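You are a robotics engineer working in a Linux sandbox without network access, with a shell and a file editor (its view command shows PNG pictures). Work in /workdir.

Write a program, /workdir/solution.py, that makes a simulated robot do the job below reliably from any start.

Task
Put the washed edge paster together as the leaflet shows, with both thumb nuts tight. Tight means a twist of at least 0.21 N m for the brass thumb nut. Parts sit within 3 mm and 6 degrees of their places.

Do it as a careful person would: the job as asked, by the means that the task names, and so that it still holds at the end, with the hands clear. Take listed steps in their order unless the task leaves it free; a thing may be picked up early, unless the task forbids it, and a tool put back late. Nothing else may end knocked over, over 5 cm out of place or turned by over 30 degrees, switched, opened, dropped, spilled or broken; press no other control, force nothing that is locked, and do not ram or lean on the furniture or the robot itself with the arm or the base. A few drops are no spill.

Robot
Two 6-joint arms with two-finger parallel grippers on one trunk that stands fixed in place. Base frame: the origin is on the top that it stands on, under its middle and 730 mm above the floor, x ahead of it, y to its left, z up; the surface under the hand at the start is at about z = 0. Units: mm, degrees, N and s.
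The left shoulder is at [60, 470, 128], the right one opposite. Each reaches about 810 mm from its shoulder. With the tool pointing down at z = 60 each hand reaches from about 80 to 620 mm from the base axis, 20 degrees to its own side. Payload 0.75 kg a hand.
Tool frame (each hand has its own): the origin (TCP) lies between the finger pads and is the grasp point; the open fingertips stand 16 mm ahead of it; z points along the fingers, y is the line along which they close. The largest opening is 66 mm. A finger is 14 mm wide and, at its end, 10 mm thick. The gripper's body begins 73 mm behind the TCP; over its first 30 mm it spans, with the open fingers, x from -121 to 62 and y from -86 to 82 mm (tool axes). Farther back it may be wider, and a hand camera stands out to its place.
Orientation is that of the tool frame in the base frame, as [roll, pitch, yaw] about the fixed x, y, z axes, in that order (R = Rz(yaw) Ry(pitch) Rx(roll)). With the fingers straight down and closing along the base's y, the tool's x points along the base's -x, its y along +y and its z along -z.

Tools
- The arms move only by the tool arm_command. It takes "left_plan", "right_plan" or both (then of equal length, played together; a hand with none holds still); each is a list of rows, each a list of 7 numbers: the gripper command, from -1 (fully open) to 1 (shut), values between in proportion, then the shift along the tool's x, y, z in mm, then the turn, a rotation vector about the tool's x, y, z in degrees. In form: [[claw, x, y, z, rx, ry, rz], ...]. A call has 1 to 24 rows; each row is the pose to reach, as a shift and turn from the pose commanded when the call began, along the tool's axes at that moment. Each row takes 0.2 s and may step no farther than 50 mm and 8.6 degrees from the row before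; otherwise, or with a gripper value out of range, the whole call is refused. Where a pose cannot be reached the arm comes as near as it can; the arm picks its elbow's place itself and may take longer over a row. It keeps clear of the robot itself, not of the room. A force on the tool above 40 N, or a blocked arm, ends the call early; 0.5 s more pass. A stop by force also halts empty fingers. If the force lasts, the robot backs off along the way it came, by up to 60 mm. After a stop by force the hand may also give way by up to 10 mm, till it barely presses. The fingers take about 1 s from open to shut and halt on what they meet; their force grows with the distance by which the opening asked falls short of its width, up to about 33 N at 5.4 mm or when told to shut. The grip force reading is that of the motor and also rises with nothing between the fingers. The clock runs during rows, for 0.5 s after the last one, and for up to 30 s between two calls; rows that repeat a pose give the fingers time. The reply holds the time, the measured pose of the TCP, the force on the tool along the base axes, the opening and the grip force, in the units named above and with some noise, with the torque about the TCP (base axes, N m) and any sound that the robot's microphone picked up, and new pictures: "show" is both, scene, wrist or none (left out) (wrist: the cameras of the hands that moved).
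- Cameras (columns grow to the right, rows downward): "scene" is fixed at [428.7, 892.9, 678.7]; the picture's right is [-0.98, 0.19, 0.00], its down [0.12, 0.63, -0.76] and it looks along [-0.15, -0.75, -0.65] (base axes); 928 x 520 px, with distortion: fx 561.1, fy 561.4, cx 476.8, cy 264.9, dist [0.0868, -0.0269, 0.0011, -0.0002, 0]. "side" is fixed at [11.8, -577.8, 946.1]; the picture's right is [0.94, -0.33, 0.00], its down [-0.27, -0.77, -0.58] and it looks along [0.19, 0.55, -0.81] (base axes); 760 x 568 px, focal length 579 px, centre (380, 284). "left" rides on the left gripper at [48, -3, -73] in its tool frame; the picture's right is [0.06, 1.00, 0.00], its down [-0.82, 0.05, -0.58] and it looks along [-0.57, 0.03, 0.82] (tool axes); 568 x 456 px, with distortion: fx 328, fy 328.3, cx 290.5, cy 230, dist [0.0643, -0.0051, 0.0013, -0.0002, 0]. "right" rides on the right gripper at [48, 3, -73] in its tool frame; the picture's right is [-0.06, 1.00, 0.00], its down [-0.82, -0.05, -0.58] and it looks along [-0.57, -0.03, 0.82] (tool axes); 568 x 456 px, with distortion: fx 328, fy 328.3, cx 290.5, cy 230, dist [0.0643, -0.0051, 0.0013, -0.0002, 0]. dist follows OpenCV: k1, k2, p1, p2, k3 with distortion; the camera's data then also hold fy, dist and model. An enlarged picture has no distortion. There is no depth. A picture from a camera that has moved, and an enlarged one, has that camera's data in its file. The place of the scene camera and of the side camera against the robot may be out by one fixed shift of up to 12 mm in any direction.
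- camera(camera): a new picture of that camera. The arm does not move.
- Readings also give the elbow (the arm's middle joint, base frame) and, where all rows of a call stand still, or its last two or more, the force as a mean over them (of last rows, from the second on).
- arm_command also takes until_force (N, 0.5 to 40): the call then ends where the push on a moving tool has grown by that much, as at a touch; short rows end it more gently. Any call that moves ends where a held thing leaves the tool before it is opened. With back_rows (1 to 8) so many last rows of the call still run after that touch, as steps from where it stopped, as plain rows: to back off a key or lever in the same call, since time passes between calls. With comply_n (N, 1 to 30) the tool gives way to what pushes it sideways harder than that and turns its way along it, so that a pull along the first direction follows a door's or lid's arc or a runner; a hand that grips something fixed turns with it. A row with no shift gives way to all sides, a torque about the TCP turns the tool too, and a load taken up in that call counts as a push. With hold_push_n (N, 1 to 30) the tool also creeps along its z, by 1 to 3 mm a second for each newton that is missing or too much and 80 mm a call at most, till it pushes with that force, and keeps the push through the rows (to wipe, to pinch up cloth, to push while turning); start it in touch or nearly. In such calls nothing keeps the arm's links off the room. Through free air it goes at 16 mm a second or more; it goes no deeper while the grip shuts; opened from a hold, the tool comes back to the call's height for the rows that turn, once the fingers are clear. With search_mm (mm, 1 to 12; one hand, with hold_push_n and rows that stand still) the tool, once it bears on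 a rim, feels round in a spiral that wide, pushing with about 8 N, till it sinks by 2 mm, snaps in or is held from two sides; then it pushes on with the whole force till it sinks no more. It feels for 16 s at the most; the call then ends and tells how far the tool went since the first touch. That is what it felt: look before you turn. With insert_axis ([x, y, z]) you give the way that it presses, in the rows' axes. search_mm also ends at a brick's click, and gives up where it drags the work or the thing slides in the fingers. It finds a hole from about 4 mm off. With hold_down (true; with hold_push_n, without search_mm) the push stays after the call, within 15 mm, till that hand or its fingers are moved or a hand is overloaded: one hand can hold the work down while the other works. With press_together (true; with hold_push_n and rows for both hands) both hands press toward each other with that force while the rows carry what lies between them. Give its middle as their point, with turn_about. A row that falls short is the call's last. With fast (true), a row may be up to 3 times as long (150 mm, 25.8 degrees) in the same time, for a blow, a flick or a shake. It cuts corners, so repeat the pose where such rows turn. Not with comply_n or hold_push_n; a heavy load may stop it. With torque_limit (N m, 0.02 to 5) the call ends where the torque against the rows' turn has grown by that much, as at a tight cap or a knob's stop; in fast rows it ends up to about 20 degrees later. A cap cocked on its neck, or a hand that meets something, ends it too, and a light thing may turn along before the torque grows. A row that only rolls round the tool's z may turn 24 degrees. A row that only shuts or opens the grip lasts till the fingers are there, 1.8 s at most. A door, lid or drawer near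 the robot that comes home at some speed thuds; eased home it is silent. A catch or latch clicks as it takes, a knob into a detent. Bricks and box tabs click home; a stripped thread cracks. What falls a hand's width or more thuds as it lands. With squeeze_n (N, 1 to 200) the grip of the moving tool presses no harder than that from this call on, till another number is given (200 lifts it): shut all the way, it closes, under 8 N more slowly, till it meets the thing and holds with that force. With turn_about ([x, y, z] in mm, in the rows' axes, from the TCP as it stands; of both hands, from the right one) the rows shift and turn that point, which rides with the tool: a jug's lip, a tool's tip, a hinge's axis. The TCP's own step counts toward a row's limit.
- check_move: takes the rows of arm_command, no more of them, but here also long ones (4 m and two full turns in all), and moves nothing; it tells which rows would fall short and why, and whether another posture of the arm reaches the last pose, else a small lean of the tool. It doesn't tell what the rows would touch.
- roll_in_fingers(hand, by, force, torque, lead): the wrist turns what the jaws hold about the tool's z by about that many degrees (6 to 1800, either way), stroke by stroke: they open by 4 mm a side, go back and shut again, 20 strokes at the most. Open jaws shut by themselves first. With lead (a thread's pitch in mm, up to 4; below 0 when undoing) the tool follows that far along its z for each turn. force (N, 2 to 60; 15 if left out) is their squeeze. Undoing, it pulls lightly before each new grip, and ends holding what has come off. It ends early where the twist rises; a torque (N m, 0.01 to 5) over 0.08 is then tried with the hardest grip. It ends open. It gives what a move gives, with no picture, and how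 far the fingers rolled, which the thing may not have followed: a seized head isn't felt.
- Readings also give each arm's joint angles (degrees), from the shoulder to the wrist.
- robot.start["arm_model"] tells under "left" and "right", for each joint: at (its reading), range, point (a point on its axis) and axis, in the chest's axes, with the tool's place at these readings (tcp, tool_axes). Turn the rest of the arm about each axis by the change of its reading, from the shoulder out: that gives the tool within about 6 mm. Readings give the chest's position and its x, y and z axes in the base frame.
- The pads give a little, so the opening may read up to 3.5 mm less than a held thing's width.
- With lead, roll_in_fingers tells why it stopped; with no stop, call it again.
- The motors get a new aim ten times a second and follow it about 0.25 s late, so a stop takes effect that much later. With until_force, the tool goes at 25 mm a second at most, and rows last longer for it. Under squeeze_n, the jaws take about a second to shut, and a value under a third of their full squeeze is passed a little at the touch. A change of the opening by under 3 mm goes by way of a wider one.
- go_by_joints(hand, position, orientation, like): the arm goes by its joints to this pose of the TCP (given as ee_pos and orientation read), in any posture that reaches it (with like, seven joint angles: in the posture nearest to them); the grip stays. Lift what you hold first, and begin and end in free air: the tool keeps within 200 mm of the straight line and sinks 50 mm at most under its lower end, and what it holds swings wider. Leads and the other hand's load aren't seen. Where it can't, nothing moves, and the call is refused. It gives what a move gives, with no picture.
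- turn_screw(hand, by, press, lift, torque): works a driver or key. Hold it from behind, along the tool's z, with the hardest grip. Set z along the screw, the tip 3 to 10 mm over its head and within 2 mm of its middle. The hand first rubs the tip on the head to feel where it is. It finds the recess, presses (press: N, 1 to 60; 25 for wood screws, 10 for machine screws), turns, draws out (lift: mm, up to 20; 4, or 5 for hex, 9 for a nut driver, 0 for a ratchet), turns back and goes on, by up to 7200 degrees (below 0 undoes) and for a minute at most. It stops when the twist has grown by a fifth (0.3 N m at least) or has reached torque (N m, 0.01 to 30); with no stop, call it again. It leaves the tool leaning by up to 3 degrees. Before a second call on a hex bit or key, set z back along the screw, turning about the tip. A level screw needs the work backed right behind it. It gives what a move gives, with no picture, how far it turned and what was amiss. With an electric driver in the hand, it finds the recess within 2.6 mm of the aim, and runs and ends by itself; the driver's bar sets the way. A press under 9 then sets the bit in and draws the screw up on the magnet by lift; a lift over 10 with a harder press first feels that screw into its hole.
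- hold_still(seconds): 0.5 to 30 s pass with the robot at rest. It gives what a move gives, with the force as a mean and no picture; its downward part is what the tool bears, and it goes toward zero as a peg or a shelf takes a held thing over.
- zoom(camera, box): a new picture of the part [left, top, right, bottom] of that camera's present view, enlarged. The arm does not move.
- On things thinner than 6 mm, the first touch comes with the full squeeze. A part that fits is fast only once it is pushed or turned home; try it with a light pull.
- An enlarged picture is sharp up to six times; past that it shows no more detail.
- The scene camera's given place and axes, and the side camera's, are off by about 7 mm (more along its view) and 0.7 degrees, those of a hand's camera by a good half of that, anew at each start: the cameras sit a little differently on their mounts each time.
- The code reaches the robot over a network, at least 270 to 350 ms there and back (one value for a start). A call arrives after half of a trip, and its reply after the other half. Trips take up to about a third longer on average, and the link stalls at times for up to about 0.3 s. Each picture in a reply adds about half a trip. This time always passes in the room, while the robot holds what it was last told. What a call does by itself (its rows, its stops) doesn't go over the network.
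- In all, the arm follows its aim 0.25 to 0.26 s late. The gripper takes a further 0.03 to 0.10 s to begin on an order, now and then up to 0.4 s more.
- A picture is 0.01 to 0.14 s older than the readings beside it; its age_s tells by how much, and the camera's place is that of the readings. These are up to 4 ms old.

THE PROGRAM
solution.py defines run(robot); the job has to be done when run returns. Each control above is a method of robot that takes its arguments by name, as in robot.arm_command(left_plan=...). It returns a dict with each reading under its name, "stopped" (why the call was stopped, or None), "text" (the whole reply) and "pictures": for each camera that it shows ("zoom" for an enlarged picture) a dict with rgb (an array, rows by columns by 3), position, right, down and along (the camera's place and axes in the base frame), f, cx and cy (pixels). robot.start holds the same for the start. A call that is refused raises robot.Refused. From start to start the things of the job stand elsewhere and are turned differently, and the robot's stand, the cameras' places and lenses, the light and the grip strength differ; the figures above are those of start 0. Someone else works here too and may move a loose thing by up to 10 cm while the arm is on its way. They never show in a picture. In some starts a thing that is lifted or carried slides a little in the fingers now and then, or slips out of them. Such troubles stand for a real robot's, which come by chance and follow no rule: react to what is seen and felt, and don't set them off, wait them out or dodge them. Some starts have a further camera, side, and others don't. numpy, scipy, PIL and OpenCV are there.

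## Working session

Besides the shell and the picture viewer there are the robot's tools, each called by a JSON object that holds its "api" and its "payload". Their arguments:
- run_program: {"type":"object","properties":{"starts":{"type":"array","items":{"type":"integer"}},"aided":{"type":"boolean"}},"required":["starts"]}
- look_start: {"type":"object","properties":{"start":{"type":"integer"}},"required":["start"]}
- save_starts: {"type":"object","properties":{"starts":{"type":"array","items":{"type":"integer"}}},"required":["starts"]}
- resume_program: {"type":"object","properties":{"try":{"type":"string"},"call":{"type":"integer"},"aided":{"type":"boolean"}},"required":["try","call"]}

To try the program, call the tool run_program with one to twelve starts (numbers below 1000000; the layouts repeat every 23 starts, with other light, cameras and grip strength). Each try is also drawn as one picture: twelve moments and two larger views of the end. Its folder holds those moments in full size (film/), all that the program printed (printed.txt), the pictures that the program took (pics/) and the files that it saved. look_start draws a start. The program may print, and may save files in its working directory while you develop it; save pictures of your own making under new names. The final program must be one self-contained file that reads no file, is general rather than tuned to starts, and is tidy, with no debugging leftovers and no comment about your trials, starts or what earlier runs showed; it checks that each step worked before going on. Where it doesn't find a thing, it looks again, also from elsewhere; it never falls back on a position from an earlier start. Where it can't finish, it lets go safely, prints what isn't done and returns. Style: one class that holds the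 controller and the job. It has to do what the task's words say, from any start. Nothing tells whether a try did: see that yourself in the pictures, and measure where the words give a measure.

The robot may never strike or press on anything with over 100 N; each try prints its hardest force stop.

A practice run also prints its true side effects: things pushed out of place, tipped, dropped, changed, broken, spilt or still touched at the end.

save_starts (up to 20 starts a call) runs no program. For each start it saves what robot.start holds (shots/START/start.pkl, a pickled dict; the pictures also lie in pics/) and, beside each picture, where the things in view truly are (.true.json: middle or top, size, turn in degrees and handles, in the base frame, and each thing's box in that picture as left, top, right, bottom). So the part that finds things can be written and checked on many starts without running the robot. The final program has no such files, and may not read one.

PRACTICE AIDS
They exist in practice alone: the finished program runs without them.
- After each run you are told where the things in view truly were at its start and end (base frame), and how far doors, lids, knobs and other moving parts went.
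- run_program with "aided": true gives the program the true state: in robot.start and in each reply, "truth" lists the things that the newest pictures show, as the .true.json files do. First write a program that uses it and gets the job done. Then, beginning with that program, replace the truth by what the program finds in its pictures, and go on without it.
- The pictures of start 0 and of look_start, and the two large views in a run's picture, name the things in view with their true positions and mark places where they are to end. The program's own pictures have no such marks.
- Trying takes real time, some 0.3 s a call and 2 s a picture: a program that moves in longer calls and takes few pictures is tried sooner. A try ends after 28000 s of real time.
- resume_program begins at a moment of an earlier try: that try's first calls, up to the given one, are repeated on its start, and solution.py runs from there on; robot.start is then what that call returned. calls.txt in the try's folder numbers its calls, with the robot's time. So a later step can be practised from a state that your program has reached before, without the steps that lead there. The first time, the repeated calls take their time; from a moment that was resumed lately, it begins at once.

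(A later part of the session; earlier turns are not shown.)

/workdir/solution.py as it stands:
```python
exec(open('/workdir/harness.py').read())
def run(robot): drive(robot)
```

```bash
cd /workdir; sed -n 451,900p src/g_job.py
```

```text
            if height < 12 or tool_at(arm, arm.reading)[2, 3] > tool[2, 3] + height + 3:
                self.glide(arm, raised(tool, height))
            if np.linalg.norm((tool_at(arm, arm.reading) - raised(tool, height))[:3, 3]) > 5 + height / 3:
                raise RuntimeError(f"something is in the way of the {arm.hand} hand")
        self.ease(arm, raised(tool, 0.4))

    def grip(self, arm, thing, opening):
        """Come down on a part from just above it, and shut the fingers on it."""
        grasp = thing.kind.grasps[thing.grasp]
        tool = thing.pose @ grasp
        self.set_jaws(arm, opening)
        self.come_down(arm, tool)
        print("  at the part", to_step(inv(tool) @ tool_at(arm, arm.reading)).round(1))
        self.set_jaws(arm, 0)
        print(f"  closed to {arm.opening:.1f} on {thing.kind.widths[thing.grasp]}")
        if not self.holds(arm, thing):
            self.set_jaws(arm, opening)
            raise RuntimeError(f"the fingers missed the {thing.kind.name}")
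        miss = to_step(inv(tool_at(arm, arm.reading)) @ tool) * (1, 0, 1, 0, 1, 0)
        thing.in_hand, arm.load = from_step(miss) @ inv(grasp), thing

    def look_closely(self, arm, thing):
        """Hold the open hand as near over a part as there is room, and update its pose and its neighbours'."""
        kind, hand, obstacles = thing.kind, hand_shape(WIDE_OPEN), self.obstacles(thing)
        tool = thing.pose @ kind.grasps[thing.grasp]
        least = highest_point(kind.shape, thing.pose) + 25 - lowest_point(hand, tool)
        rise = max([least] + [height + 10 for height in least + np.arange(0, 90, 10)
                              if gap_to(obstacles, hand, raised(tool, height)) < 6])
        self.take_turn(arm)
        self.open_wide(arm)
        self.travel(arm, lean_into_reach(arm, raised(tool, rise)))
        shot = self.look(arm)
        if not self.refit_loose(shot, thing):
            self.mirages.append(thing)
            raise RuntimeError(f"the {kind.name} is not where it was")
        for other in self.loose() + self.known(CRADLE):
            if other is not thing and gap_between(hand, tool, other.kind.shape, other.pose) < 10:
                self.refit_loose(shot, other)
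        return shot

    def pick(self, thing, move):
        """Take a part up, unless a close look shows that the plan does not hold. Tells whether it did."""
        arm, kind, opening = move.arm, thing.kind, approach_opening(thing.kind, move.grasp)
        thing.pose, thing.grasp = move.take, move.grasp
        try:
            shot = self.look_closely(arm, thing)
            if kind is TROUGH and abs(thing.pose[2, 2]) > 0.95 and looks_hollow(shot, thing.pose) != (thing.pose[2, 2] > 0):
                thing.pose = thing.pose @ shift(z=kind.shape.high[2]) @ turn(X, 180)
                return False
            if not np.isfinite(room_cost(arm, thing.pose @ kind.grasps[move.grasp], opening, self.obstacles(thing), 0.0)):
                self.shunned.append(move.take @ kind.grasps[move.grasp])
                return False
            self.grip(arm, thing, opening)
        except self.troubles:
            self.shunned.append(move.take @ kind.grasps[move.grasp])
            self.forget(thing)
            raise
        thing.origin = thing.pose
        self.bring_load(arm, raised(thing.pose, 22), 8.0)
        self.check_load(self.look(arm), arm)
        return True

    def load_miss(self, arm, pose):
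        """The step, in base axes, from the pose that the load should have to the one that it has."""
        held = tool_at(arm, arm.reading) @ arm.load.in_hand
        return np.r_[held[:3, 3] - pose[:3, 3], to_step(held @ inv(pose))[3:]]

    def bring_load(self, arm, pose, pace=6.0, touching=False):
        self.glide(arm, pose @ inv(arm.load.in_hand), pace, touching)
        print(f"    z {pose[2, 3]:.1f} miss", self.load_miss(arm, pose).round(1))

    def let_go(self, arm):
        thing = arm.load
        thing.pose = tool_at(arm, arm.reading) @ thing.in_hand
        self.relax(arm)
        self.set_jaws(arm, release_opening(thing.kind, thing.grasp))
        arm.load = None
        rise = highest_point(thing.kind.shape, thing.pose) + 8 - underside(arm, arm.reading)
        self.glide(arm, raised(tool_at(arm, arm.reading), rise), 6.0)

    def put_down(self, arm, pose):
        thing = arm.load
        self.travel(arm, lean_into_reach(arm, raised(pose, 30) @ inv(thing.in_hand)))
        as_planned = self.refit_load(self.look(arm), arm)
        if not as_planned:
            pose = raised(thing.pose, -lowest_point(thing.kind.shape, thing.pose))
        for height in (16, 8, 3, -1.5):
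            self.bring_load(arm, raised(pose, height))
            if self.load_miss(arm, raised(pose, height))[2] > 6.5:
                break
        self.let_go(arm)
        thing.pose, thing.seat, thing.sought = shift(*(thing.pose - pose)[:2, 3]) @ pose, None, False
        if height > 0 or not as_planned:
            self.forget(thing)

    def load_effects(self, arm):
        return tool_effects(arm.shoulder, arm.reading + arm.zeros, arm.load.in_hand[:3, 3])

    def line_up(self, arm, pose):
        """Hold the load just so far over a pose, and so far aside, that the shoulder alone will bring it there."""
        effects = self.load_effects(arm)
        arc = effects[:3, 1] / effects[2, 1]
        self.bring_load(arm, shift(*5 * arc) @ pose)
        for tries in range(5):
            miss = self.load_miss(arm, pose)
            print("    lining up", (miss[:3] - arc * miss[2] * (1, 1, 0)).round(1), miss[3:].round(1))
            if np.linalg.norm(miss[:2] - arc[:2] * miss[2]) < 0.45 + 0.05 * tries and 0.8 < miss[2] < 5.5:
                break
            hover = shift(*arc * (miss[2] if 1.5 < miss[2] < 4.5 else 3.5)) @ pose
            self.ease(arm, hover @ inv(arm.load.in_hand), arm.load.in_hand[:3, 3])

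    def dip(self, arm, pose, press, sway=0.0):
        """Lower the load toward press mm under a pose, and tell by how much it got under it.

        Only the shoulder presses, so that the load does not skid where it bears. The wrist may sway it from finger to
        finger, since that does not turn it between the pads."""
        effects, goal = self.load_effects(arm), arm.reading - gravity_sag(arm.reading)
        goal[1] += friction_lag(arm.reading)[1] - (self.load_miss(arm, pose)[2] + press) / effects[2, 1]
        aims = np.linspace(arm.aim, goal, 13 if sway else 3)[1:]
        if sway:
            way = np.linalg.solve(effects[[0, 1, 5], 3:], np.r_[tool_at(arm, arm.reading)[:2, 1], 0])
            phases = np.linspace(0, 4 * np.pi, 13)[1:]
            aims[:, 3:] += np.outer(sway * np.sin(phases), way) + np.outer(np.sin(phases / 2), (0, 0, 1))
        self.send(arm, aims)
        arm.intent, arm.leaning = arm.reading, np.eye(6)[1]
        print(f"    dip {press} {sway} z {pose[2, 3]:.1f}", self.load_miss(arm, pose).round(1))
        return -self.load_miss(arm, pose)[2]

    def enter(self, arm, pose):
        """Try to get the load past the lip on which it would bear in this pose."""
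        self.line_up(arm, pose)
        depth = self.dip(arm, pose, 4.5)
        if depth < 3:
            depth = self.dip(arm, pose, 4, 3.5)
        if 1.2 < depth < 3:
            depth = self.dip(arm, pose, 6.5)
        return depth >= 3

    def sink(self, arm, pose):
        """Press the load, which the frame now guides, down to a pose. Tells whether it got there."""
        self.bring_load(arm, raised(pose, -2), 4.0, True)
        for press, sway in ((4, 0), (4, 4), (6, 5), (7, 0)):
            if self.load_miss(arm, pose)[2] < 0:
                break
            self.dip(arm, raised(pose, max(self.load_miss(arm, pose)[2] - 3, 0)), press, sway)
        return self.load_miss(arm, pose)[2] < 0

    def seat_pose(self, seat, twin, height=None):
        return self.frame.pose @ shift(seat[0], seat[1], seat[2] if height is None else height) @ twin

    def vantage(self, arm, tool):
        """A posture level with this pose of the tool, and near it, from which edges of the frame show both ways."""
        options, obstacles = [], self.obstacles(arm.load)
        for offset in ((0, 0), (40, 0), (40, 40), (40, -40), (80, 0), (80, 50), (80, -50), (0, 60), (0, -60)):
            joints = lean_into_reach(arm, shift(*tool[:2, :2] @ offset) @ tool)
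            if joints is None or (options and path_gap(arm, [joints], obstacles) < 20):
                continue
            there = tool_at(arm, joints)
            screens = self.screens(self.frame, arm.load) + [
                (arm.load.kind.shape, there @ arm.load.in_hand, 0.7), (finger_shape(round(arm.opening)), there, 1.0)]
            back = inv(there @ arm.mount)
            edges = visible_edges(arm.lens, FRAME.shape, back @ self.frame.pose,
                                  [(shape, back @ pose, margin) for shape, pose, margin in screens])
            options.append((np.abs(FRAME.shape.edge.along[edges.index[edges.outer], :2]).sum(axis=0).min(), joints))
            if options[-1][0] > 35:
                break
        print("  vantage", [round(option[0]) for option in options])
        return max(options, key=lambda option: option[0], default=(0, None))[1]

    def look_at_seat(self, arm, seat_pose):
        """See where the load and the frame are, and that the hand will have room with the load as it is held."""
        shot, thing = self.look(arm), arm.load
        self.check_load(shot, arm)
        self.refit_frame(shot)
        tool = seat_pose() @ inv(thing.in_hand)
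        print("  room", round(gap_to(self.obstacles(thing), hand_shape(release_opening(thing.kind, thing.grasp)), tool), 1))
        if not np.isfinite(room_cost(arm, tool, release_opening(thing.kind, thing.grasp), self.obstacles(thing), -2.0)):
            raise RuntimeError(f"the {thing.kind.name} has slid too far in the fingers")
        return shot

    def insert(self, arm, seat, twin, entry):
        """Carry the load over its seat, see that the frame is still there, and set the load in."""
        thing = arm.load
        above = functools.partial(self.seat_pose, seat, twin)
        high = max(entry + 24, 132 - lowest_point(thing.kind.shape, twin))
        self.travel(arm, self.vantage(arm, above(high) @ inv(thing.in_hand)))
        self.look_at_seat(arm, above)
        if np.linalg.norm(self.load_miss(arm, above(high))[:2]) > 4:
            self.bring_load(arm, above(high), 20.0)
        for offsets in TRIALS:
            self.bring_load(arm, above(entry + 13), 12.0)
            shot = self.look_at_seat(arm, above)
            for offset in offsets:
                aside = shift(*shot.tool[:2, :2] @ offset)
                if self.enter(arm, aside @ above(entry)):
                    if self.sink(arm, above(seat[2] + 1.5)):
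                        self.let_go(arm)
                        thing.pose, thing.seat, thing.twin, thing.arm = above(), seat, twin, arm
                        return
                    break
            self.relax(arm)
        self.frame_in_doubt = True
        self.shunned.append(above() @ thing.kind.grasps[thing.grasp])
        raise RuntimeError(f"the {thing.kind.name} does not go in")

    def measure_seated(self, thing, arm, spread, content=lambda pose: True):
        """Fit a part that has been set into the frame: from above it and then, unless content with that, from aside."""
        self.take_turn(arm)
        self.rise(arm)
        self.open_wide(arm)
        fits = []
        for attempt in range(3):
            if attempt:
                postures = looking_postures(arm, [thing.pose[:3, 3]], (200, 250), (20, 35))[0]
                change = np.abs(postures - arm.reading).max(axis=1)
                self.travel(arm, first_free(arm, postures[np.argsort(np.abs(change - 80))], self.obstacles()))
            shot = self.look(arm)
            self.refit_frame(shot)
            fit = self.refit(shot, thing, spread, 3.5 * spread)
            print(f"  seated {thing.kind.name}: {fit.support:.2f} of {fit.count}",
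                  to_step(inv(thing.pose) @ fit.pose).round(1))
            if fit.support > 0.4 and fit.count > 40:
                fits.append(fit)
                steps = [to_step(inv(thing.pose) @ fit.pose) for fit in fits]
                pose = thing.pose @ from_step(np.average(steps, axis=0, weights=[fit.support ** 3 for fit in fits]))
                if content(pose):
                    break
        if not fits:
            self.forget(thing)
            raise RuntimeError(f"the {thing.kind.name} is not in its place")
        return pose

    def sits_right(self, thing, pose):
        place, slack = self.seat_pose(thing.seat, thing.twin), 1 + 0.12 * min(thing.resets, 2)
        x, y, z = (pose - place)[:3, 3]
        return (np.linalg.norm([x, y, max(z, 0)]) < 2.4 * slack
                and np.linalg.norm(to_step(inv(place) @ pose)[3:]) < 4.5 * slack)

    def check_seated(self, thing, entry):
        """See that a part sits in its place. If it does not, take it up and set it in again."""
        arm, kind = thing.arm, thing.kind
        thing.pose = self.measure_seated(thing, arm, spread_of((1, 1, 1.5), 1.5), functools.partial(self.sits_right, thing))
        if self.sits_right(thing, thing.pose):
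            thing.pose, thing.done = self.seat_pose(thing.seat, thing.twin), True
            return
        thing.resets += 1
        print(f"The {kind.name} does not sit right.")
        tool = thing.pose @ kind.grasps[thing.grasp]
        self.set_jaws(arm, release_opening(kind, thing.grasp) + 3)
        self.travel(arm, lean_into_reach(arm, raised(tool, 128 - lowest_point(hand_shape(WIDE_OPEN), tool))))
        self.grip(arm, thing, release_opening(kind, thing.grasp) + 3)
        self.bring_load(arm, raised(thing.pose, entry + 15 - thing.seat[2]))
        self.insert(arm, thing.seat, thing.twin, entry)

    # ------------------------------------------------------------ the nuts

    def roll(self, arm, degrees, step, **limit):
        """Turn the wrist alone, by at most 24 steps. Gives the twist that then opposes tightening."""
        count = min(int(abs(degrees) / step) + 1, 24)
        degrees = float(np.clip(degrees, -count * step, count * step))
        rows = [[arm.claw, 0, 0, 0, 0, 0, degrees * (k + 1) / count] for k in range(count)]
        reply = self.play(arm, rows, **limit)
        if not reply["stopped"]:
            arm.aim, arm.intent = arm.aim + degrees * np.eye(6)[5], arm.reading
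        return Record(stopped=reply["stopped"],
                      twist=-tool_at(arm, arm.reading)[:3, 2] @ reply[arm.hand + "_wrist_torque"])

    def nut_grip(self, nut, foot):
        return self.frame.pose @ shift(nut.seat[0], nut.seat[1], foot + 6.5 + FINGERTIP) @ DOWN

    def plan_strokes(self, nut):
        """The arm that best reaches a nut from above, and the widest span through which its wrist can turn there."""
        options = []
        for arm in self.arms:
            tool = self.nut_grip(nut, nut.seat[2])
            postures = [lean_into_reach(arm, tool @ turn(Z, half), 9.0) for half in (0, 180)]
            for joints in [joints for joints in postures if joints is not None][:1]:
                spans = [[]]
                for wrist in range(-160, 161, 10):
                    pose = tool_at(arm, np.r_[joints[:5], wrist])
                    if (gap_to(self.obstacles(nut), hand_shape(NUT_OPENING), pose, 10.0) > 6
                            and clear_of_body(arm, pose, NUT_OPENING)):
                        spans[-1].append(wrist)
                    else:
                        spans.append([])
                span = max(spans, key=len)
                if len(span) > 8:
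                    cost = strain(arm, np.r_[joints[:5], 0]) + 20 / len(span) + 500 * (1 + pose[2, 2])
                    options.append(Record(arm=arm, cost=cost, first=span[0], last=span[-1],
                                          start=np.r_[joints[:5], span[0]]))
        if not options:
            raise RuntimeError("no hand can turn the thumb nut")
        return cheapest(options)

    def centre_on_nut(self, arm, nut, foot, heights):
        """Bring the open fingers round the nut, by way of these heights over it, without turning the wrist."""
        for height in heights:
            tool, now = raised(self.nut_grip(nut, foot), height), tool_at(arm, arm.reading)
            tool = tool @ turn(Z, yaw_of(inv(tool) @ now))
            miss = (now - tool)[:3, 3]
            print("    at the nut", miss.round(1))
            if np.linalg.norm(miss) > 5:
                self.glide(arm, tool, 6.0)
            elif np.linalg.norm(miss[:2]) > 1.0 or abs(miss[2]) > 1.5:
                self.ease(arm, tool)

    def pull_tight(self, arm, idle, last):
        """Turn on in small steps. Gives the highest twist, beyond that of the idle wrist, that the nut has taken."""
        twists = []
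        while arm.aim[5] < last + 3 and len(twists) < 24:
            twists.append(self.roll(arm, 2.5, 24).twist - idle)
            if min(twists[-2:]) > 1.4 * TIGHT or twists[-1] > 2 * TIGHT or (len(twists) > 5 and max(twists) < 0.08):
                break
        print("    twists", np.round(twists, 2))
        return max(twists, default=0.0)

    def screw_down(self, nut):
        """Run a nut down its stud, stroke by stroke, until it is tight, and see that it sits on the keeper plate."""
        strokes = self.plan_strokes(nut)
        arm, foot = strokes.arm, nut.pose[2, 3]
        self.take_turn(arm)
        self.open_wide(arm)
        self.travel(arm, lean_into_reach(arm, raised(tool_at(arm, strokes.start), 30)))
        self.refit_frame(self.look(arm))
        self.set_jaws(arm, NUT_OPENING)
        self.centre_on_nut(arm, nut, foot, (12, 5, 1))
        idle, turned, twists = [0.05], 0.0, [0.0]
        while max(twists) < 1.4 * TIGHT and sum(twist > 1.15 * TIGHT for twist in twists) < 2 and turned < 8 * 360:
            self.roll(arm, strokes.first - arm.aim[5], 23)
            self.centre_on_nut(arm, nut, foot, (0, 0))
            self.set_jaws(arm, 0)
            if not self.holds(arm, nut):
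                break
            start, felt = arm.reading[5], Record(stopped=None)
            while arm.aim[5] < strokes.last - 1 and not felt.stopped:
                felt = self.roll(arm, strokes.last - arm.aim[5], 20 if foot > KEEPER_TOP + 2.5 else 8, torque_limit=0.14)
                print(f"    wrist {arm.reading[5]:.0f} twist {felt.twist:.2f} foot {foot:.1f}")
                if not felt.stopped and felt.twist < 0.15:
                    idle.append(felt.twist)
            if felt.stopped:
                twists.append(self.pull_tight(arm, np.median(idle), strokes.last))
            turned += max(arm.reading[5] - start, 120)
            foot = max(foot - THREAD_PITCH * (arm.reading[5] - start) / 360, KEEPER_TOP)
            self.relax(arm)
            self.set_jaws(arm, NUT_OPENING)
        self.set_jaws(arm, NUT_OPENING)
        self.glide(arm, raised(tool_at(arm, arm.reading), 20), 6.0)
        nut.pose = self.seat_pose(nut.seat, nut.twin, foot)
        foot = self.measure_seated(nut, arm, spread_of((0.3, 0.3, 1.5), 0.5))[2, 3] - self.frame.pose[2, 3]
        nut.pose = self.seat_pose(nut.seat, nut.twin, np.clip(foot, KEEPER_TOP, nut.seat[2]))
        if max(twists) < 1.15 * TIGHT or foot > KEEPER_TOP + 2.5:
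            raise RuntimeError("the thumb nut is not tight yet")
        nut.tight = True

    # ------------------------------------------------------------ the job

    def recover(self):
        """After any trouble: both hands empty and above the things, and the frame's place known."""
        for arm in self.arms:
            thing = arm.load
            if thing:
                self.relax(arm)
                if not self.holds(arm, thing):
                    self.drop_load(arm)
            elif arm.claw == 1:
                self.set_jaws(arm, arm.opening + 10)
            self.rise(arm)
            arm.adrift = True
        if self.frame_in_doubt:
            self.find_moved_frame()
            self.frame_in_doubt = False
        for arm in self.arms:
            if arm.load:
                self.put_down(arm, resting_place(arm, self.obstacles(arm.load)))

    def drop_load(self, arm):
        thing, arm.load = arm.load, None
        thing.pose = tool_at(arm, arm.reading) @ thing.in_hand
        self.forget(thing)

    def advance(self, kind, seats, entry):
        """Do the next thing that a step of the leaflet needs. Tells whether the step is complete."""
        for thing in self.known(kind):
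            if thing.seat and not thing.done:
                self.check_seated(thing, entry)
                return False
            if thing.seat and kind is NUT and not thing.tight:
                self.screw_down(thing)
                return False
        seats = [seat for seat in seats if all(thing.seat != seat for thing in self.known(kind))]
        if not seats:
            return True
        if sum(not thing.seat for thing in self.known(kind)) < len(seats):
            self.search(kind)
        things = [thing for thing in self.known(kind) if not thing.seat]
        if not things:
            raise RuntimeError(f"the {kind.name} was not found")
        thing, seat, move = self.plan_move(things, seats, entry)
        if move is None:
            if thing.sought:
                self.push_free(thing)
            self.forget(thing)
        elif self.pick(thing, move):
            if move.target.seat:
                self.insert(move.arm, seat, inv(self.frame.pose @ shift(*seat)) @ move.leave, entry)
            else:
                self.put_down(move.arm, move.leave)
        return False

    def persist(self, action, tries):
        """Repeat an action until it says that it is complete, recovering from troubles in between."""
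        troubles = []
        for _ in range(tries):
            try:
                if troubles:
                    self.recover()
                if action():
                    return True
                troubles = []
            except self.troubles as trouble:
                print(f"Trouble: {trouble}.")
                troubles.append(str(trouble))
            if troubles[-5:] == troubles[-1:] * 5 and troubles:
                break
        return False

    def withdraw(self):
        self.recover()
        for arm in self.arms:
            self.open_wide(arm)
            self.park(arm)
        return True

    def run(self):
        steps = list(STEPS)
        if self.persist(self.survey, 2):
            while steps and self.persist(functools.partial(self.advance, *steps[0]), 8 + 8 * len(steps[0][1])):
                steps.pop(0)
        self.persist(self.withdraw, 3)
        if steps:
            print("Not done:", ", ".join(kind.name for kind, _, _ in steps))
        else:
            print("The edge paster is put together, and both thumb nuts are tight.")


def run(robot):
    EdgePasterJob(robot).run()
```

```bash
cd /workdir; cat harness.py; cat dev.py; cat ed.py; cat t48.py; cat cases.py; cat lg.sh; cat lay.txt | head -40; df -h . | tail -1
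```

```text
exec(open('/workdir/t13.py').read().split("if __name__")[0])
import traceback,io,contextlib,builtins
KINDS={k.name:k for k in NAMES.values()}
def said(r): return ' '.join(l for l in r['text'].split('\n') if not l.startswith(('stops so far','t:','left_','right_','chest','left joints','right joints')))
class Wrap:
    def __init__(s,robot,n=0): s.r=robot;s.start=robot.start;s.Refused=robot.Refused;s.n=n;s.t=0;s.last=None;s.log=open('replies.txt','w');s.truth={}
    def __getattr__(s,name):
        def call(**k):
            if s.n>CAP[0]: raise KeyError('cap')
            r=getattr(s.r,name)(**k);s.n+=1;s.last=r
            h='left' if ('left_plan' in k or k.get('hand')=='left') else 'right'
            if 't' in r:
                s.t=r['t'];s.log.write(f"{s.n} {name} t={r['t']} {h} pos={r[h+'_ee_pos']} F={r[h+'_wrist_force']} op={r[h+'_opening']} gf={r[h+'_grasp_force']} stop={r['stopped']} "+said(r)+'\n');s.log.flush()
                if said(r).strip(): print('   SAID',s.n,said(r))
            if r.get('truth'): s.log.write(f"{s.n} truth "+json.dumps([{k:v for k,v in t.items() if k not in('box','size')} for t in r['truth']])+'\n')
            return r
        return call
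_fit=fit_shape;_count=[0]
def fit_shape(views,shape,guess,spread,*a,**k):
    f=_fit(views,shape,guess,spread,*a,**k)
    if not QUIET[0] and len(views)==1:
        v,cam,scr=views[0];_count[0]+=1;print(f'[{_count[0]}]',end='')
        if not hasattr(v,'file'):
            v.file=f'img{_count[0]:03d}.jpg';cv2.imwrite('f/'+v.file,np.ascontiguousarray(v.rgb[:,:,::-1]),[1,97])
        pickle.dump((dict(file=v.file,focal=v.focal,centre=v.centre,dist=v.dist,size=v.size,white=v.white),cam,[(name_of(s),p,m) for s,p,m in scr],name_of(shape),guess,spread,f.pose),open(f'f/fit{_count[0]:03d}.pkl','wb'))
    return f
QUIET=[False];CAP=[1050]
FIXED={'tips':OPEN_TIPS,'mast':MAST,'pedestal':PEDESTAL,**{n:k.shape for n,k in KINDS.items()}}
def name_of(shape):
    for n,s in FIXED.items():
        if s is shape:return n
    return round(2*shape.solids[1].corners[0,1])
def shape_named(n): return FIXED[n] if n in FIXED else finger_shape(n)
class Saver(pickle.Pickler):
    def persistent_id(s,o):
        if isinstance(o,Record):
            for n,k in KINDS.items():
                if k is o:return n
        for n,k in FIXED.items():
            if k is o:return 'shape '+n
class Loader(pickle.Unpickler):
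    def persistent_load(s,n): return FIXED[n[6:]] if n.startswith('shape ') else KINDS[n]
def save_state(job,tag):
    for a in job.arms: a.lens=Record(**{k:v for k,v in vars(a.lens).items() if k in('focal','centre','dist','size')})
    Saver(open(f'f/state{job.robot.n}.pkl','wb')).dump(({k:v for k,v in vars(job).items() if k not in('robot','troubles')},job.robot.n))
    print(f'== call {job.robot.n} t={job.robot.t} {tag}',flush=True)
def load_state(robot,f):
    d,n=Loader(open(f,'rb')).load();job=EdgePasterJob.__new__(EdgePasterJob);vars(job).update(d)
    if robot: job.robot=Wrap(robot,n);job.troubles=(RuntimeError,robot.Refused)
    return job
def load_fit(f):
    d,cam,scr,name,guess,spread,pose=pickle.load(open(f,'rb'));rgb=cv2.imread(os.path.dirname(f)+'/'+d['file'])[:,:,::-1].copy()
    v=make_view(dict(rgb=rgb,right=X,down=Y,along=Z,position=np.zeros(3),f=d['focal'][0],fy=d['focal'][1],cx=d['centre'][0]+.5,cy=d['centre'][1]+.5,dist=d['dist']),d['white'])
    return Record(view=v,cam=cam,screens=[(shape_named(n),p,m) for n,p,m in scr],shape=shape_named(name),name=name,guess=guess,spread=spread,pose=pose)
def show(d,pose,scale=2,crop=True):
    b=inv(d.cam);return overlay(d.view,[(d.shape,b@pose,[(s,b@p,m) for s,p,m in d.screens])],scale,crop)
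def refit(d,**k): return _fit([(d.view,d.cam,d.screens)],d.shape,d.guess,d.spread,**k)
def side_by_side(ims,f='v/a.jpg',h=None):
    h=h or max(i.shape[0] for i in ims);cv2.imwrite(f,np.hstack([cv2.resize(i,None,fx=h/i.shape[0],fy=h/i.shape[0])[:h] for i in ims]),[1,90])
_follow=EdgePasterJob.follow;JLOG=[]
def _logged(self,arm,path,*a,**k):
    before=(arm.reading.copy(),arm.aim.copy(),arm.leaning.copy());_follow(self,arm,path,*a,**k)
    JLOG.append((arm.hand,*before,arm.intent.copy(),arm.reading.copy(),arm.aim.copy(),arm.leaning.copy(),None if not arm.load else arm.load.kind.name))
EdgePasterJob.follow=_logged
_advance=EdgePasterJob.advance
def _adv(self,kind,*a):
    save_state(self,kind.name);return _advance(self,kind,*a)
EdgePasterJob.advance=_adv
def drive(robot,state=None,body=None):
    os.makedirs('f',exist_ok=True);t0=time.time();c0=time.process_time()
    open('f/src.py','w').write(''.join(open(f).read() for f in sorted(glob.glob('/workdir/src/*.py'))))
    with open('log.txt','w',buffering=1) as log,contextlib.redirect_stdout(log):
        try:
            if state:
                job=load_state(robot,state);job.survey=lambda:True
                _s=save_state
                globals()['save_state']=lambda job,tag:(vars(job).pop('survey',None),_s(job,tag))
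            else: job=EdgePasterJob(Wrap(robot))
            body(job) if body else job.run()
        except Exception: traceback.print_exc(file=log)
    pickle.dump(JLOG,open('f/jlog.pkl','wb'))
    lines=open('log.txt').read().split('\n')
    print('\n'.join([l[:150] for l in lines if l.startswith(('Trouble','The '))][:8]+[l for l in lines[-4:] if l and not l.startswith(('Trouble','The ',' ','[','=='))]),f'\nreal {time.time()-t0:.0f} cpu {time.process_time()-c0:.0f} calls {job.robot.n}')
def load_shots(run,job,first=0,last=9999,opening=66):
    out=[];d=glob.glob(f'/workdir/runs/{run}*')[0]
    calls=[int(l.split()[0]) for l in open(d+'/calls.txt') if l.split()[-1]=='camera']
    files=sorted([f for f in glob.glob(d+'/pics/*.png') if not os.path.basename(f).startswith('000')],key=lambda f:int(os.path.basename(f).split('_')[0]))
    for n,f in zip(calls[-len(files):],files):
        h=os.path.basename(f)[:-4].split('_')[1]
        if first<=n<=last:
            arm=job.arms[h=='right'];view=make_view(load_pic(f))
            out.append(place_shot(Record(view=view,arm=arm,joints=solve_joints(arm.drawn_shoulder,view.pose@inv(arm.drawn_mount)),opening=opening,n=n)))
    return out
def sheet(shots,items,cols=4,width=1900,f='v/a.jpg'):
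    fs=[]
    for s in shots:
        b=inv(s.camera);cv2.imwrite(f'/workdir/v/{s.n}.png',overlay(s.view,[(sh,b@p,[]) for sh,p in items],1.0,False));fs.append(f'v/{s.n}.png')
    os.system(f'cd /workdir; python3 mont.py {f} {cols} {width} '+' '.join(fs))
import pickle,json,glob,sys,os,time
for _f in sorted(glob.glob('/workdir/src/*.py')):
    exec(compile(open(_f).read(),_f,'exec'))
sys.path.insert(0,"/workdir")
from mont import mont
np.set_printoptions(precision=2,suppress=True,linewidth=160)
def load_pic(f):
    if f.endswith('.pkl'): return pickle.load(open(f,'rb'))
    p=json.load(open(f[:-4]+'.json')); p['rgb']=cv2.imread(f)[:,:,::-1].copy(); return p
def overlay(view,items,scale=2,crop=True,img=None):
    im=cv2.resize(np.ascontiguousarray(view.rgb[:,:,::-1]),None,fx=scale,fy=scale,interpolation=cv2.INTER_CUBIC) if img is None else img
    allp=[]
    for shape,pose,screens in items:
        e=visible_edges(view,shape,pose,screens,5000)
        for p,o in zip(e.pixel,e.outer):
            q=((p+0.5)*scale-0.5).round().astype(int)
            im[max(q[1],0):q[1]+1+(scale>1.5),max(q[0],0):q[0]+1+(scale>1.5)]=(0,255,255) if o else (255,0,255)
        allp.append(e.pixel)
    if crop and sum(map(len,allp)):
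        p=np.vstack(allp)*scale; lo=np.maximum(p.min(0)-20,0).astype(int);hi=(p.max(0)+20).astype(int)
        im=im[lo[1]:hi[1],lo[0]:hi[0]]
    return im
def cam_spread(pose_in_cam,mm=(4,4,4),deg=(2,2,2),pivot=(0,0,0)):
    # spread of the shape (own axes) due to camera uncertainty
    out=[]
    for k,s in enumerate(list(mm)+list(deg)):
        d=np.zeros(6);d[k]=0.01
        out.append(to_step(inv(pose_in_cam)@shift(*pivot)@from_step(d)@inv(shift(*pivot))@pose_in_cam)*100*s)
    return np.array(out).T
SH={'left':np.array([60,470,128.]),'right':np.array([60,-470,128.])}
def links(hand,q):
    T=shift(*SH[hand]);out=[]
    for pre,ax,a in zip([(0,0,0),(0,0,0),(59.55,0,300),(0,0,300),(0,0,0),(0,0,0)],[Z,Y,Y,Z,Y,Z],q):
        T=T@shift(*pre)@turn(ax,a);out.append(T)
    return out
def FK(hand,q): return links(hand,q)[-1]@shift(0,0,199.7)
def IK(hand,T):
    w=T[:3,3]-199.7*T[:3,2]-SH[hand];r=np.hypot(w[0],w[1]);d=np.linalg.norm(w);L1=np.hypot(59.55,300);L2=300;o=np.arctan2(59.55,300)
    if d>L1+L2: return None
    e=np.arccos((d*d-L1*L1-L2*L2)/(2*L1*L2));a=np.arctan2(r,w[2])-np.arctan2(L2*np.sin(e),L1+L2*np.cos(e))
    q1,q2,q3=np.degrees([np.arctan2(w[1],w[0]),a-o,e+o])
    R=(turn(Z,q1)@turn(Y,q2+q3))[:3,:3].T@T[:3,:3]
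    return np.array([q1,q2,q3,*np.degrees([np.arctan2(R[1,2],R[0,2]),np.arccos(R[2,2]),np.arctan2(R[2,1],-R[2,0])])])
def read_pose(r,hand):
    T=np.eye(4);T[:3,:3]=Rotation.from_euler('xyz',r[hand+'_orientation'],degrees=True).as_matrix();T[:3,3]=r[hand+'_ee_pos'];return T
def go(robot,hand,T):
    return robot.go_by_joints(hand=hand,position=[float(x) for x in T[:3,3]],orientation=[float(x) for x in Rotation.from_matrix(T[:3,:3]).as_euler('xyz',degrees=True)])
def rows_to(A,B,g,n=1,hold=0):
    s=to_step(inv(A)@B);n=max(n,int(np.ceil(max(np.linalg.norm(s[:3])/48,np.linalg.norm(s[3:])/8.4))))
    return [[g]+[float(x) for x in s*(k+1)/n] for k in range(n)]+[[g]+[float(x) for x in s]]*hold
def slim(r): return {k:v for k,v in r.items() if k!='pictures'}
def jmove(robot,hand,q0,q1,g,**kw):
    n=2
    while True:
        P=[FK(hand,q0+(q1-q0)*k/n) for k in range(n+1)]
        st=np.array([to_step(inv(a)@b) for a,b in zip(P,P[1:])])
        if np.linalg.norm(st[:,:3],axis=1).max()<45 and np.linalg.norm(st[:,3:],axis=1).max()<8: break
        n+=1
    for i in range(0,n,16):
        r=robot.arm_command(**{hand+'_plan':[[g]+[float(x) for x in to_step(inv(P[i])@p)] for p in P[i+1:i+17]]},**kw)
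    return r
def edit(f,*pairs):
    s=open('/workdir/src/'+f).read()
    for a,b in pairs:
        assert s.count(a)==1,(f,a,s.count(a))
        s=s.replace(a,b)
    open('/workdir/src/'+f,'w').write(s)
def cut(f,a,b,new):
    s=open('/workdir/src/'+f).read();i=s.index(a);j=s.index(b,i) if b else len(s)
    open('/workdir/src/'+f,'w').write(s[:i]+new+s[j:])
exec(open('/workdir/cases.py').read())
for k in map(int,sys.argv[1:]):
    job,kind,shots=load_case(k);t0=time.time();scr=job.screens();job.permits=clear_of_body
    print('CASE',k,end='')
    b=find_kind(shots,kind,scr,[],2);t1=time.time()
    if b:
        th=make_thing(kind,b.pose);job.things.append(th)
        _,seats,entry=[s for s in STEPS if s[0] is kind][0]
        _,seat,m=job.plan_move([th],seats,entry)
        if m is None:
            p=plan_push(job.arms,kind,th.pose,job.obstacles(th),job.permits);print('   push',p and (p.stroke.round(),p.start[:3,3].round()))
        s=max(shots,key=lambda s:len(visible_edges(s.view,kind.shape,inv(s.camera)@b.pose,[(a,inv(s.camera)@p,m) for a,p,m in [s.fingers]+scr],5000).index))
        im=overlay(s.view,[(kind.shape,inv(s.camera)@b.pose,[])],3);q=300/max(im.shape[:2]);cv2.imwrite(f'v/{k}.png',cv2.resize(im,None,fx=q,fy=q,interpolation=cv2.INTER_AREA))
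    else: cv2.imwrite(f'v/{k}.png',np.zeros((300,300,3),np.uint8))
    print(f'   t {t1-t0:.0f} {time.time()-t1:.0f}',flush=True)
exec(open('/workdir/harness.py').read())
import re
QUIET[0]=True
CASES=[]
for d in sorted(glob.glob('/workdir/runs/038*')):
    for l in open(d+'/log.txt'):
        m=re.match(r"The case '(.*)' (\d+) (\d+)",l)
        if m: CASES.append((os.path.basename(d),KINDS[m.group(1)],int(m.group(2)),int(m.group(3))))
def load_case(k):
    run,kind,a,b=CASES[k];job=load_state(None,f'/workdir/runs/{run}/f/state{b}.pkl')
    return job,kind,load_shots(run,job,a,b)
#!/bin/bash
# lg.sh run pattern before after
sed 's/\[[0-9]*\]//g' runs/$1/log.txt | grep -n -m${5:-1} -B$3 -A$4 "$2" | cut -c1-170
--- 0 ['scene', 'right', 'left', 'side'] [316.2, 157.0, 269.2] [278.5, -73.5, 268.2] [0.1, -0.2, 128.0] [60.0, 470.0, 0.0] [428.7 892.9 678.7] [  11.8 -577.8  946.1]
   blue bearing [149, 157, 17] [26, 32, 34] 165.0 0 
   blue bearing [450, 336, 17] [26, 32, 34] 89.0 0 
   brass bearing [66, 139, 12] [26, 32, 24] -67.0 0 
   brass bearing [85, 196, 12] [26, 32, 24] 81.0 0 
   brass thumb nut [316, -430, 9] [28, 28, 17] 77.0 0 
   brass thumb nut [390, -123, 9] [28, 28, 17] -177.0 0 
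   edge paster frame [329, 101, 59] [210, 160, 119] 171.0 0 
   grey rubber roller [423, -123, 15] [188, 30, 30] 89.0 9 
   keeper plate [196, -53, 6] [22, 72, 12] 14.0 0 
   keeper plate [455, -298, 6] [22, 72, 12] 29.0 0 
   leaflet [574, 50, 133] [420, 193, 265] -90.0 0 
   red paste wiper [399, 522, 38] [80, 35, 75] -144.0 0 
   roller cradle [304, -255, 18] [150, 124, 36] -99.0 0 
   steel paste roller [268, -259, 34] [208, 52, 52] -99.0 7 
   white paste trough [240, 433, 13] [92, 55, 26] 95.0 0 
   yellow feed table [374, 274, 39] [106, 54, 78] -71.0 0 
--- 1 ['scene', 'right', 'left', 'side'] [307.3, 174.3, 268.9] [279.6, -72.4, 268.5] [-0.1, -0.0, 128.1] [60.0, 470.0, 0.0] [-277.9 1127.4 1314.4] [ -24.9   71.5 1068.9]
   blue bearing [167, 364, 17] [26, 32, 34] -93.0 0 
   blue bearing [404, 167, 17] [26, 32, 34] 2.0 0 
   brass bearing [377, 366, 12] [26, 32, 24] 37.0 0 
   brass bearing [477, 65, 12] [26, 32, 24] -82.0 0 
   brass thumb nut [218, -108, 9] [28, 28, 17] -156.0 0 
   brass thumb nut [305, -253, 9] [28, 28, 17] -25.0 0 
   edge paster frame [258, 18, 59] [210, 160, 119] -174.0 0 
   grey rubber roller [188, -175, 15] [188, 30, 30] 178.0 0 
   keeper plate [200, -279, 6] [22, 72, 12] -2.0 0 
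   keeper plate [425, -7, 6] [22, 72, 12] 124.0 0 
   leaflet [624, 6, 133] [420, 193, 265] -90.0 0 
   red paste wiper [196, 202, 38] [80, 35, 75] -109.0 0 
   roller cradle [428, -236, 18] [150, 124, 36] -84.0 0 
   steel paste roller [394, -250, 34] [208, 52, 52] -84.0 7 
   white paste trough [294, 238, 13] [92, 55, 26] 25.0 0 
   yellow feed table [426, 255, 39] [106, 54, 78] 19.0 0 
--- 2 ['scene', 'right', 'left', 'side'] [319.8, 149.9, 268.7] [259.2, -125.6, 293.4] [0.1, 0.0, 127.8] [60.0, 470.0, 0.0] [ 291.3 -868.1  692. ] [  30.1   21.4 1179. ]
   blue bearing [113, 30, 17] [26, 32, 34] -51.0 0 
   blue bearing [408, 361, 17] [26, 32, 34] -89.0 0 
   brass bearing [216, 210, 12] [26, 32, 24] 4.0 0 
   brass bearing [229, 332, 12] [26, 32, 24] -159.0 0 
   brass thumb nut [274, -221, 9] [28, 28, 17] -38.0 0 
/dev/vda        252G  2.4G   79G   3% /
```

```bash
cd /workdir; cat > build.py <<'EOF'
import ast,glob,sys
src=''.join(open(f).read() for f in sorted(glob.glob('/workdir/src/*.py')))
lines=src.split('\n');drop=set()
KEEP=('print(f"Trouble','print("Not done','print("The ','print(f"The ','print(refusal')
for node in ast.walk(ast.parse(src)):
    if isinstance(node,ast.Expr) and isinstance(node.value,ast.Call) and getattr(node.value.func,'id','')=='print':
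        if not lines[node.lineno-1].strip().startswith(KEEP): drop|=set(range(node.lineno-1,node.end_lineno))
for node in ast.walk(ast.parse(src)):
    if isinstance(node,ast.If) and not node.orelse and all(b.lineno-1 in drop for b in node.body): drop|=set(range(node.lineno-1,node.end_lineno))
out='\n'.join(l for i,l in enumerate(lines) if i not in drop)
compile(out,'solution.py','exec')
open(sys.argv[1] if len(sys.argv)>1 else '/workdir/solution.py','w').write(out)
print(len(out.split('\n')),'lines;',len(drop),'dropped; long:',sum(len(l)>120 for l in out.split('\n')))
EOF
python3 build.py; grep -n "print(" solution.py; cp -r src old/c7; python3 - <<'EOF'
used={1,7,8,22,23,25,26,27,31,33,36,37,*range(46,53),54,*range(56,61),72,73,*range(75,80),81,82,*range(84,92),94,99,101,107,109}
for l in (3,13,16,20,21,22): print(l,[s for s in range(l,200,23) if s not in used])
EOF
```

```text
2406 lines; 25 dropped; long: 19
1573:            print(refusal)
2208:        print(f"The {kind.name} does not sit right.")
2379:                print(f"Trouble: {trouble}.")
2399:            print("Not done:", ", ".join(kind.name for kind, _, _ in steps))
2401:            print("The edge paster is put together, and both thumb nuts are tight.")
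3 [3, 95, 118, 141, 164, 187]
13 [13, 105, 128, 151, 174, 197]
16 [16, 39, 62, 108, 131, 154, 177]
20 [20, 43, 66, 112, 135, 158, 181]
21 [21, 44, 67, 113, 136, 159, 182]
22 [45, 68, 114, 137, 160, 183]
```

{"api": "run_program", "payload": {"starts": [105,112]}}

```text
start 105: the program ran to its end; ended at 1371 s after 705 calls; force stops 0; side effects: none; picture: runs/039_start105/film.png
truly, at the start (base frame, mm): edge paster frame middle [323.0, -22.0, 59.0], turned -102.0 degrees; white paste trough middle [48.0, 142.0, 13.0], turned 63.0 degrees; brass bearing middle [402.0, 271.0, 12.0], turned -3.0 degrees; blue bearing middle [190.0, 262.0, 17.0], turned 46.0 degrees; keeper plate middle [184.0, -197.0, 6.0], turned 25.0 degrees; brass bearing middle [553.0, 341.0, 12.0], turned 111.0 degrees; blue bearing middle [335.0, 460.0, 17.0], turned 178.0 degrees; keeper plate middle [156.0, -65.0, 6.0], turned 162.0 degrees; steel paste roller middle [435.0, -286.0, 26.0], turned -14.0 degrees; grey rubber roller middle [258.0, -421.0, 15.0], turned 79.0 degrees; red paste wiper middle [326.0, 188.0, 38.0], turned -135.0 degrees; yellow feed table middle [325.0, 341.0, 39.0], turned 89.0 degrees; brass thumb nut middle [81.0, -130.0, 9.0], turned -101.0 degrees; brass thumb nut middle [197.0, -345.0, 9.0], turned -123.0 degrees; roller cradle middle [399.0, -264.0, 18.0], turned -92.0 degrees; leaflet middle [605.0, 66.0, 133.0], turned -90.0 degrees
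truly, at the end (base frame, mm): edge paster frame middle [323.0, -22.0, 59.0], turned -102.0 degrees; white paste trough middle [332.0, -25.0, 27.0], turned 78.0 degrees; brass bearing middle [347.0, 52.0, 46.0], turned 78.0 degrees; blue bearing middle [347.0, 52.0, 75.0], turned -102.0 degrees; keeper plate middle [316.0, -100.0, 99.0], turned 78.0 degrees; brass bearing middle [314.0, -101.0, 46.0], turned 78.0 degrees; blue bearing middle [315.0, -101.0, 75.0], turned -102.0 degrees; keeper plate middle [348.0, 51.0, 99.0], turned 78.0 degrees; steel paste roller middle [329.0, -34.0, 52.0], turned -102.0 degrees; grey rubber roller middle [331.0, -25.0, 86.0], turned 78.0 degrees; red paste wiper middle [367.0, -32.0, 52.0], turned -102.0 degrees; yellow feed table middle [283.0, -14.0, 53.0], turned -102.0 degrees; brass thumb nut middle [370.0, 47.0, 113.0], turned -103.0 degrees; brass thumb nut middle [337.0, -105.0, 113.0], turned 78.0 degrees; letter a block middle [323.0, 586.0, 14.0], turned -90.0 degrees; letter e block middle [255.0, 586.0, 14.0], turned -96.0 degrees
Trouble: the trough is not where it was.
Trouble: the right hand was held up: stopped in row 10 (right hand): the held thing left the tool; the commanded pose is now the measured one.
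The edge paster is put together, and both thumb nuts are tight.

start 112: the program ran to its end; ended at 1204 s after 643 calls; force stops 0; side effects: none; picture: runs/039_start112/film.png
truly, at the start (base frame, mm): edge paster frame middle [259.0, 20.0, 59.0], turned -172.0 degrees; white paste trough middle [442.0, -63.0, 13.0], turned -99.0 degrees; brass bearing middle [159.0, 211.0, 12.0], turned -58.0 degrees; blue bearing middle [251.0, 293.0, 17.0], turned 3.0 degrees; keeper plate middle [160.0, -241.0, 6.0], turned 85.0 degrees; brass bearing middle [214.0, 463.0, 12.0], turned -51.0 degrees; blue bearing middle [454.0, 188.0, 17.0], turned 64.0 degrees; keeper plate middle [111.0, -127.0, 6.0], turned 132.0 degrees; steel paste roller middle [286.0, -465.0, 21.0], turned 55.0 degrees; grey rubber roller middle [465.0, -293.0, 21.0], turned 2.0 degrees; red paste wiper middle [331.0, 291.0, 38.0], turned -67.0 degrees; yellow feed table middle [324.0, 409.0, 39.0], turned -10.0 degrees; brass thumb nut middle [310.0, -108.0, 9.0], turned 173.0 degrees; brass thumb nut middle [101.0, -349.0, 9.0], turned 15.0 degrees; roller cradle middle [389.0, -290.0, 18.0], turned -89.0 degrees; leaflet middle [620.0, -9.0, 133.0], turned -91.0 degrees
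truly, at the end (base frame, mm): edge paster frame middle [259.0, 20.0, 59.0], turned -172.0 degrees; white paste trough middle [261.0, 13.0, 27.0], turned -172.0 degrees; brass bearing middle [183.0, 2.0, 46.0], turned 8.0 degrees; blue bearing middle [182.0, 1.0, 75.0], turned 8.0 degrees; keeper plate middle [337.0, 23.0, 99.0], turned 7.0 degrees; brass bearing middle [338.0, 23.0, 46.0], turned 8.0 degrees; blue bearing middle [337.0, 22.0, 75.0], turned 8.0 degrees; keeper plate middle [184.0, 2.0, 99.0], turned 8.0 degrees; steel paste roller middle [251.0, 11.0, 52.0], turned -172.0 degrees; grey rubber roller middle [260.0, 12.0, 86.0], turned 8.0 degrees; red paste wiper middle [265.0, -24.0, 52.0], turned -173.0 degrees; yellow feed table middle [254.0, 62.0, 53.0], turned -172.0 degrees; brass thumb nut middle [186.0, -21.0, 113.0], turned 63.0 degrees; brass thumb nut middle [340.0, 0.0, 113.0], turned 124.0 degrees; letter a block middle [323.0, 586.0, 14.0], turned -90.0 degrees; letter e block middle [255.0, 586.0, 14.0], turned -96.0 degrees
Trouble: the feed table is not where it was.
The edge paster is put together, and both thumb nuts are tight.
```

View /workdir/runs/039_start105/film.png

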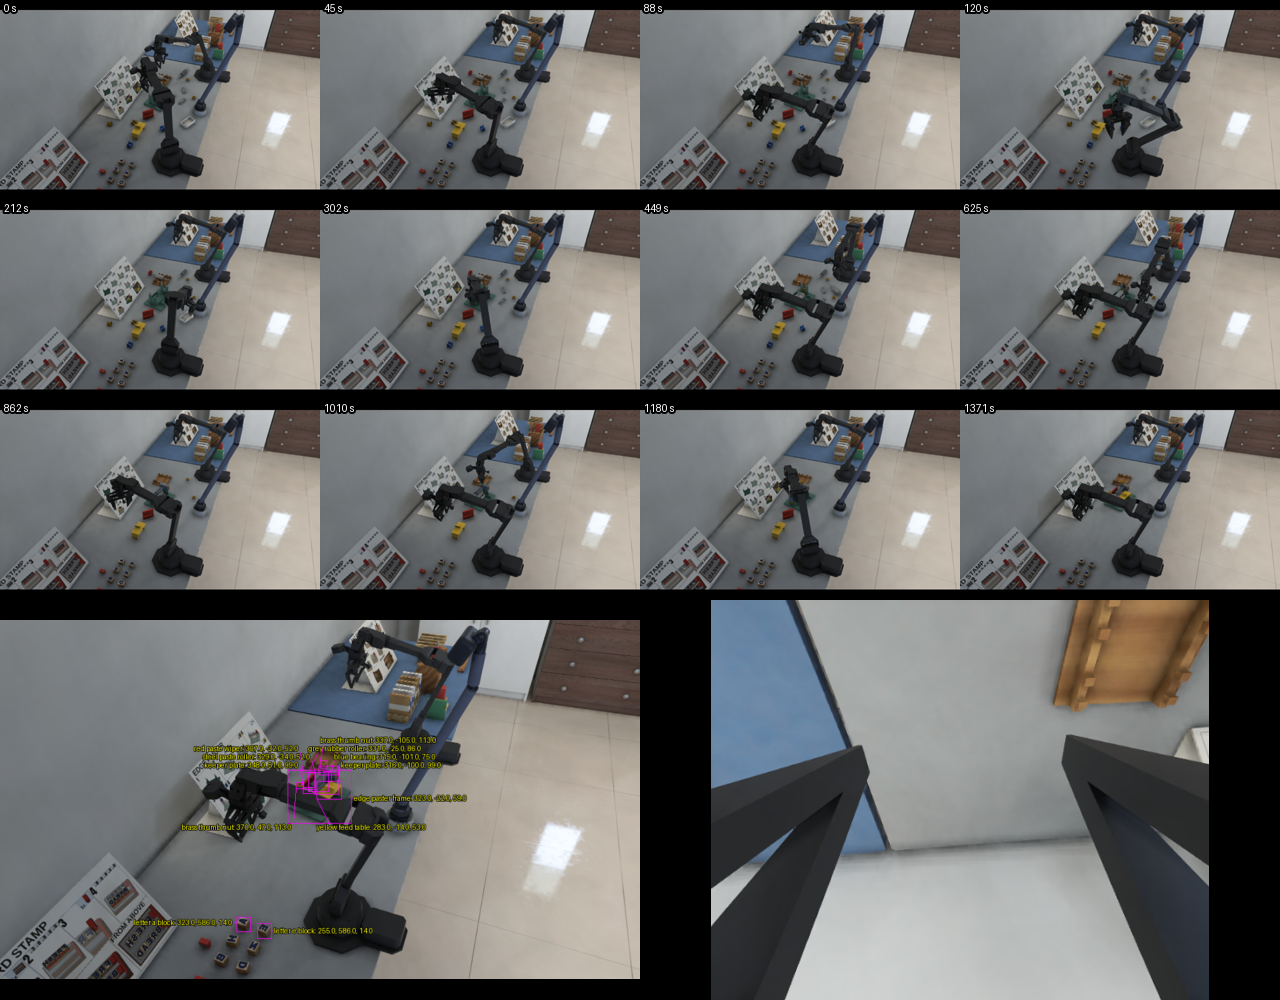

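```bash
cd /workdir; cp solution.py old/fallback1.py; ls runs/039_start105 runs/039_start105/film | head -40; cat runs/039_start105/printed.txt; cat t13.py | head -30
```

```text
runs/039_start105:
calls.txt
film
film.png
pics
printed.txt
solution.py

runs/039_start105/film:
00_0s.png
01_45s.png
02_88s.png
03_120s.png
04_212s.png
05_302s.png
06_449s.png
07_625s.png
08_862s.png
09_1010s.png
10_1180s.png
11_1371s.png
Trouble: the trough is not where it was.
Trouble: the right hand was held up: stopped in row 10 (right hand): the held thing left the tool; the commanded pose is now the measured one.
The edge paster is put together, and both thumb nuts are tight.
exec(open('/workdir/dev.py').read())
NAMES={'trough':TROUGH,'brass bearing':BRASS_BEARING,'blue bearing':BLUE_BEARING,'steel':STEEL_ROLLER,'rubber':RUBBER_ROLLER,'keeper':KEEPER,'thumb':NUT,'feed':FEED_TABLE,'wiper':WIPER,'frame':FRAME,'cradle':CRADLE,'leaflet':LEAFLET}
def thing_of(t):
    for n,k in NAMES.items():
        if n in t['name']:
            R=turn(Z,t['yaw'])
            if k is STEEL_ROLLER and t['centre'][2]<24:R=R@turn(Y,-3.2)
            if k is WIPER and t['centre'][2]<30:R=R@WIPER.rests[1]
            P=shift(*t['centre'])@R@shift(*-k.shape.middle)
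            if k in(FRAME,CRADLE,LEAFLET):P[2,3]=0
            if k is WIPER:P[2,3]-=lowest_point(k.shape,P)
            return make_thing(k,P)
def truth_things(s):
    out=[]
    for f in glob.glob(f'/workdir/shots/{s}/pics/*.true.json'):
        for t in json.load(open(f))['things']:
            th=thing_of(t)
            if th and not any(o.kind is th.kind and np.linalg.norm(o.pose[:3,3]-th.pose[:3,3])<5 for o in out):out.append(th)
    return out
if __name__=='__main__':
  import io,contextlib
  for s in map(int,sys.argv[1:]):
    st=pickle.load(open(f'shots/{s}/start.pkl','rb'));job=EdgePasterJob(Record(start=st,Refused=KeyError));job.things=truth_things(s)
    if not job.known(LEAFLET):job.things.append(make_thing(LEAFLET,shift(620,0,0)@turn(Z,-90)))
    job.frame=job.known(FRAME)[0];line=[];t0=time.time()
    for kind,seats,entry in STEPS:
        seats=list(seats)
        for k in range(6):
            c=[t for t in job.known(kind) if t.seat is None]
            if not c or not seats:break
```

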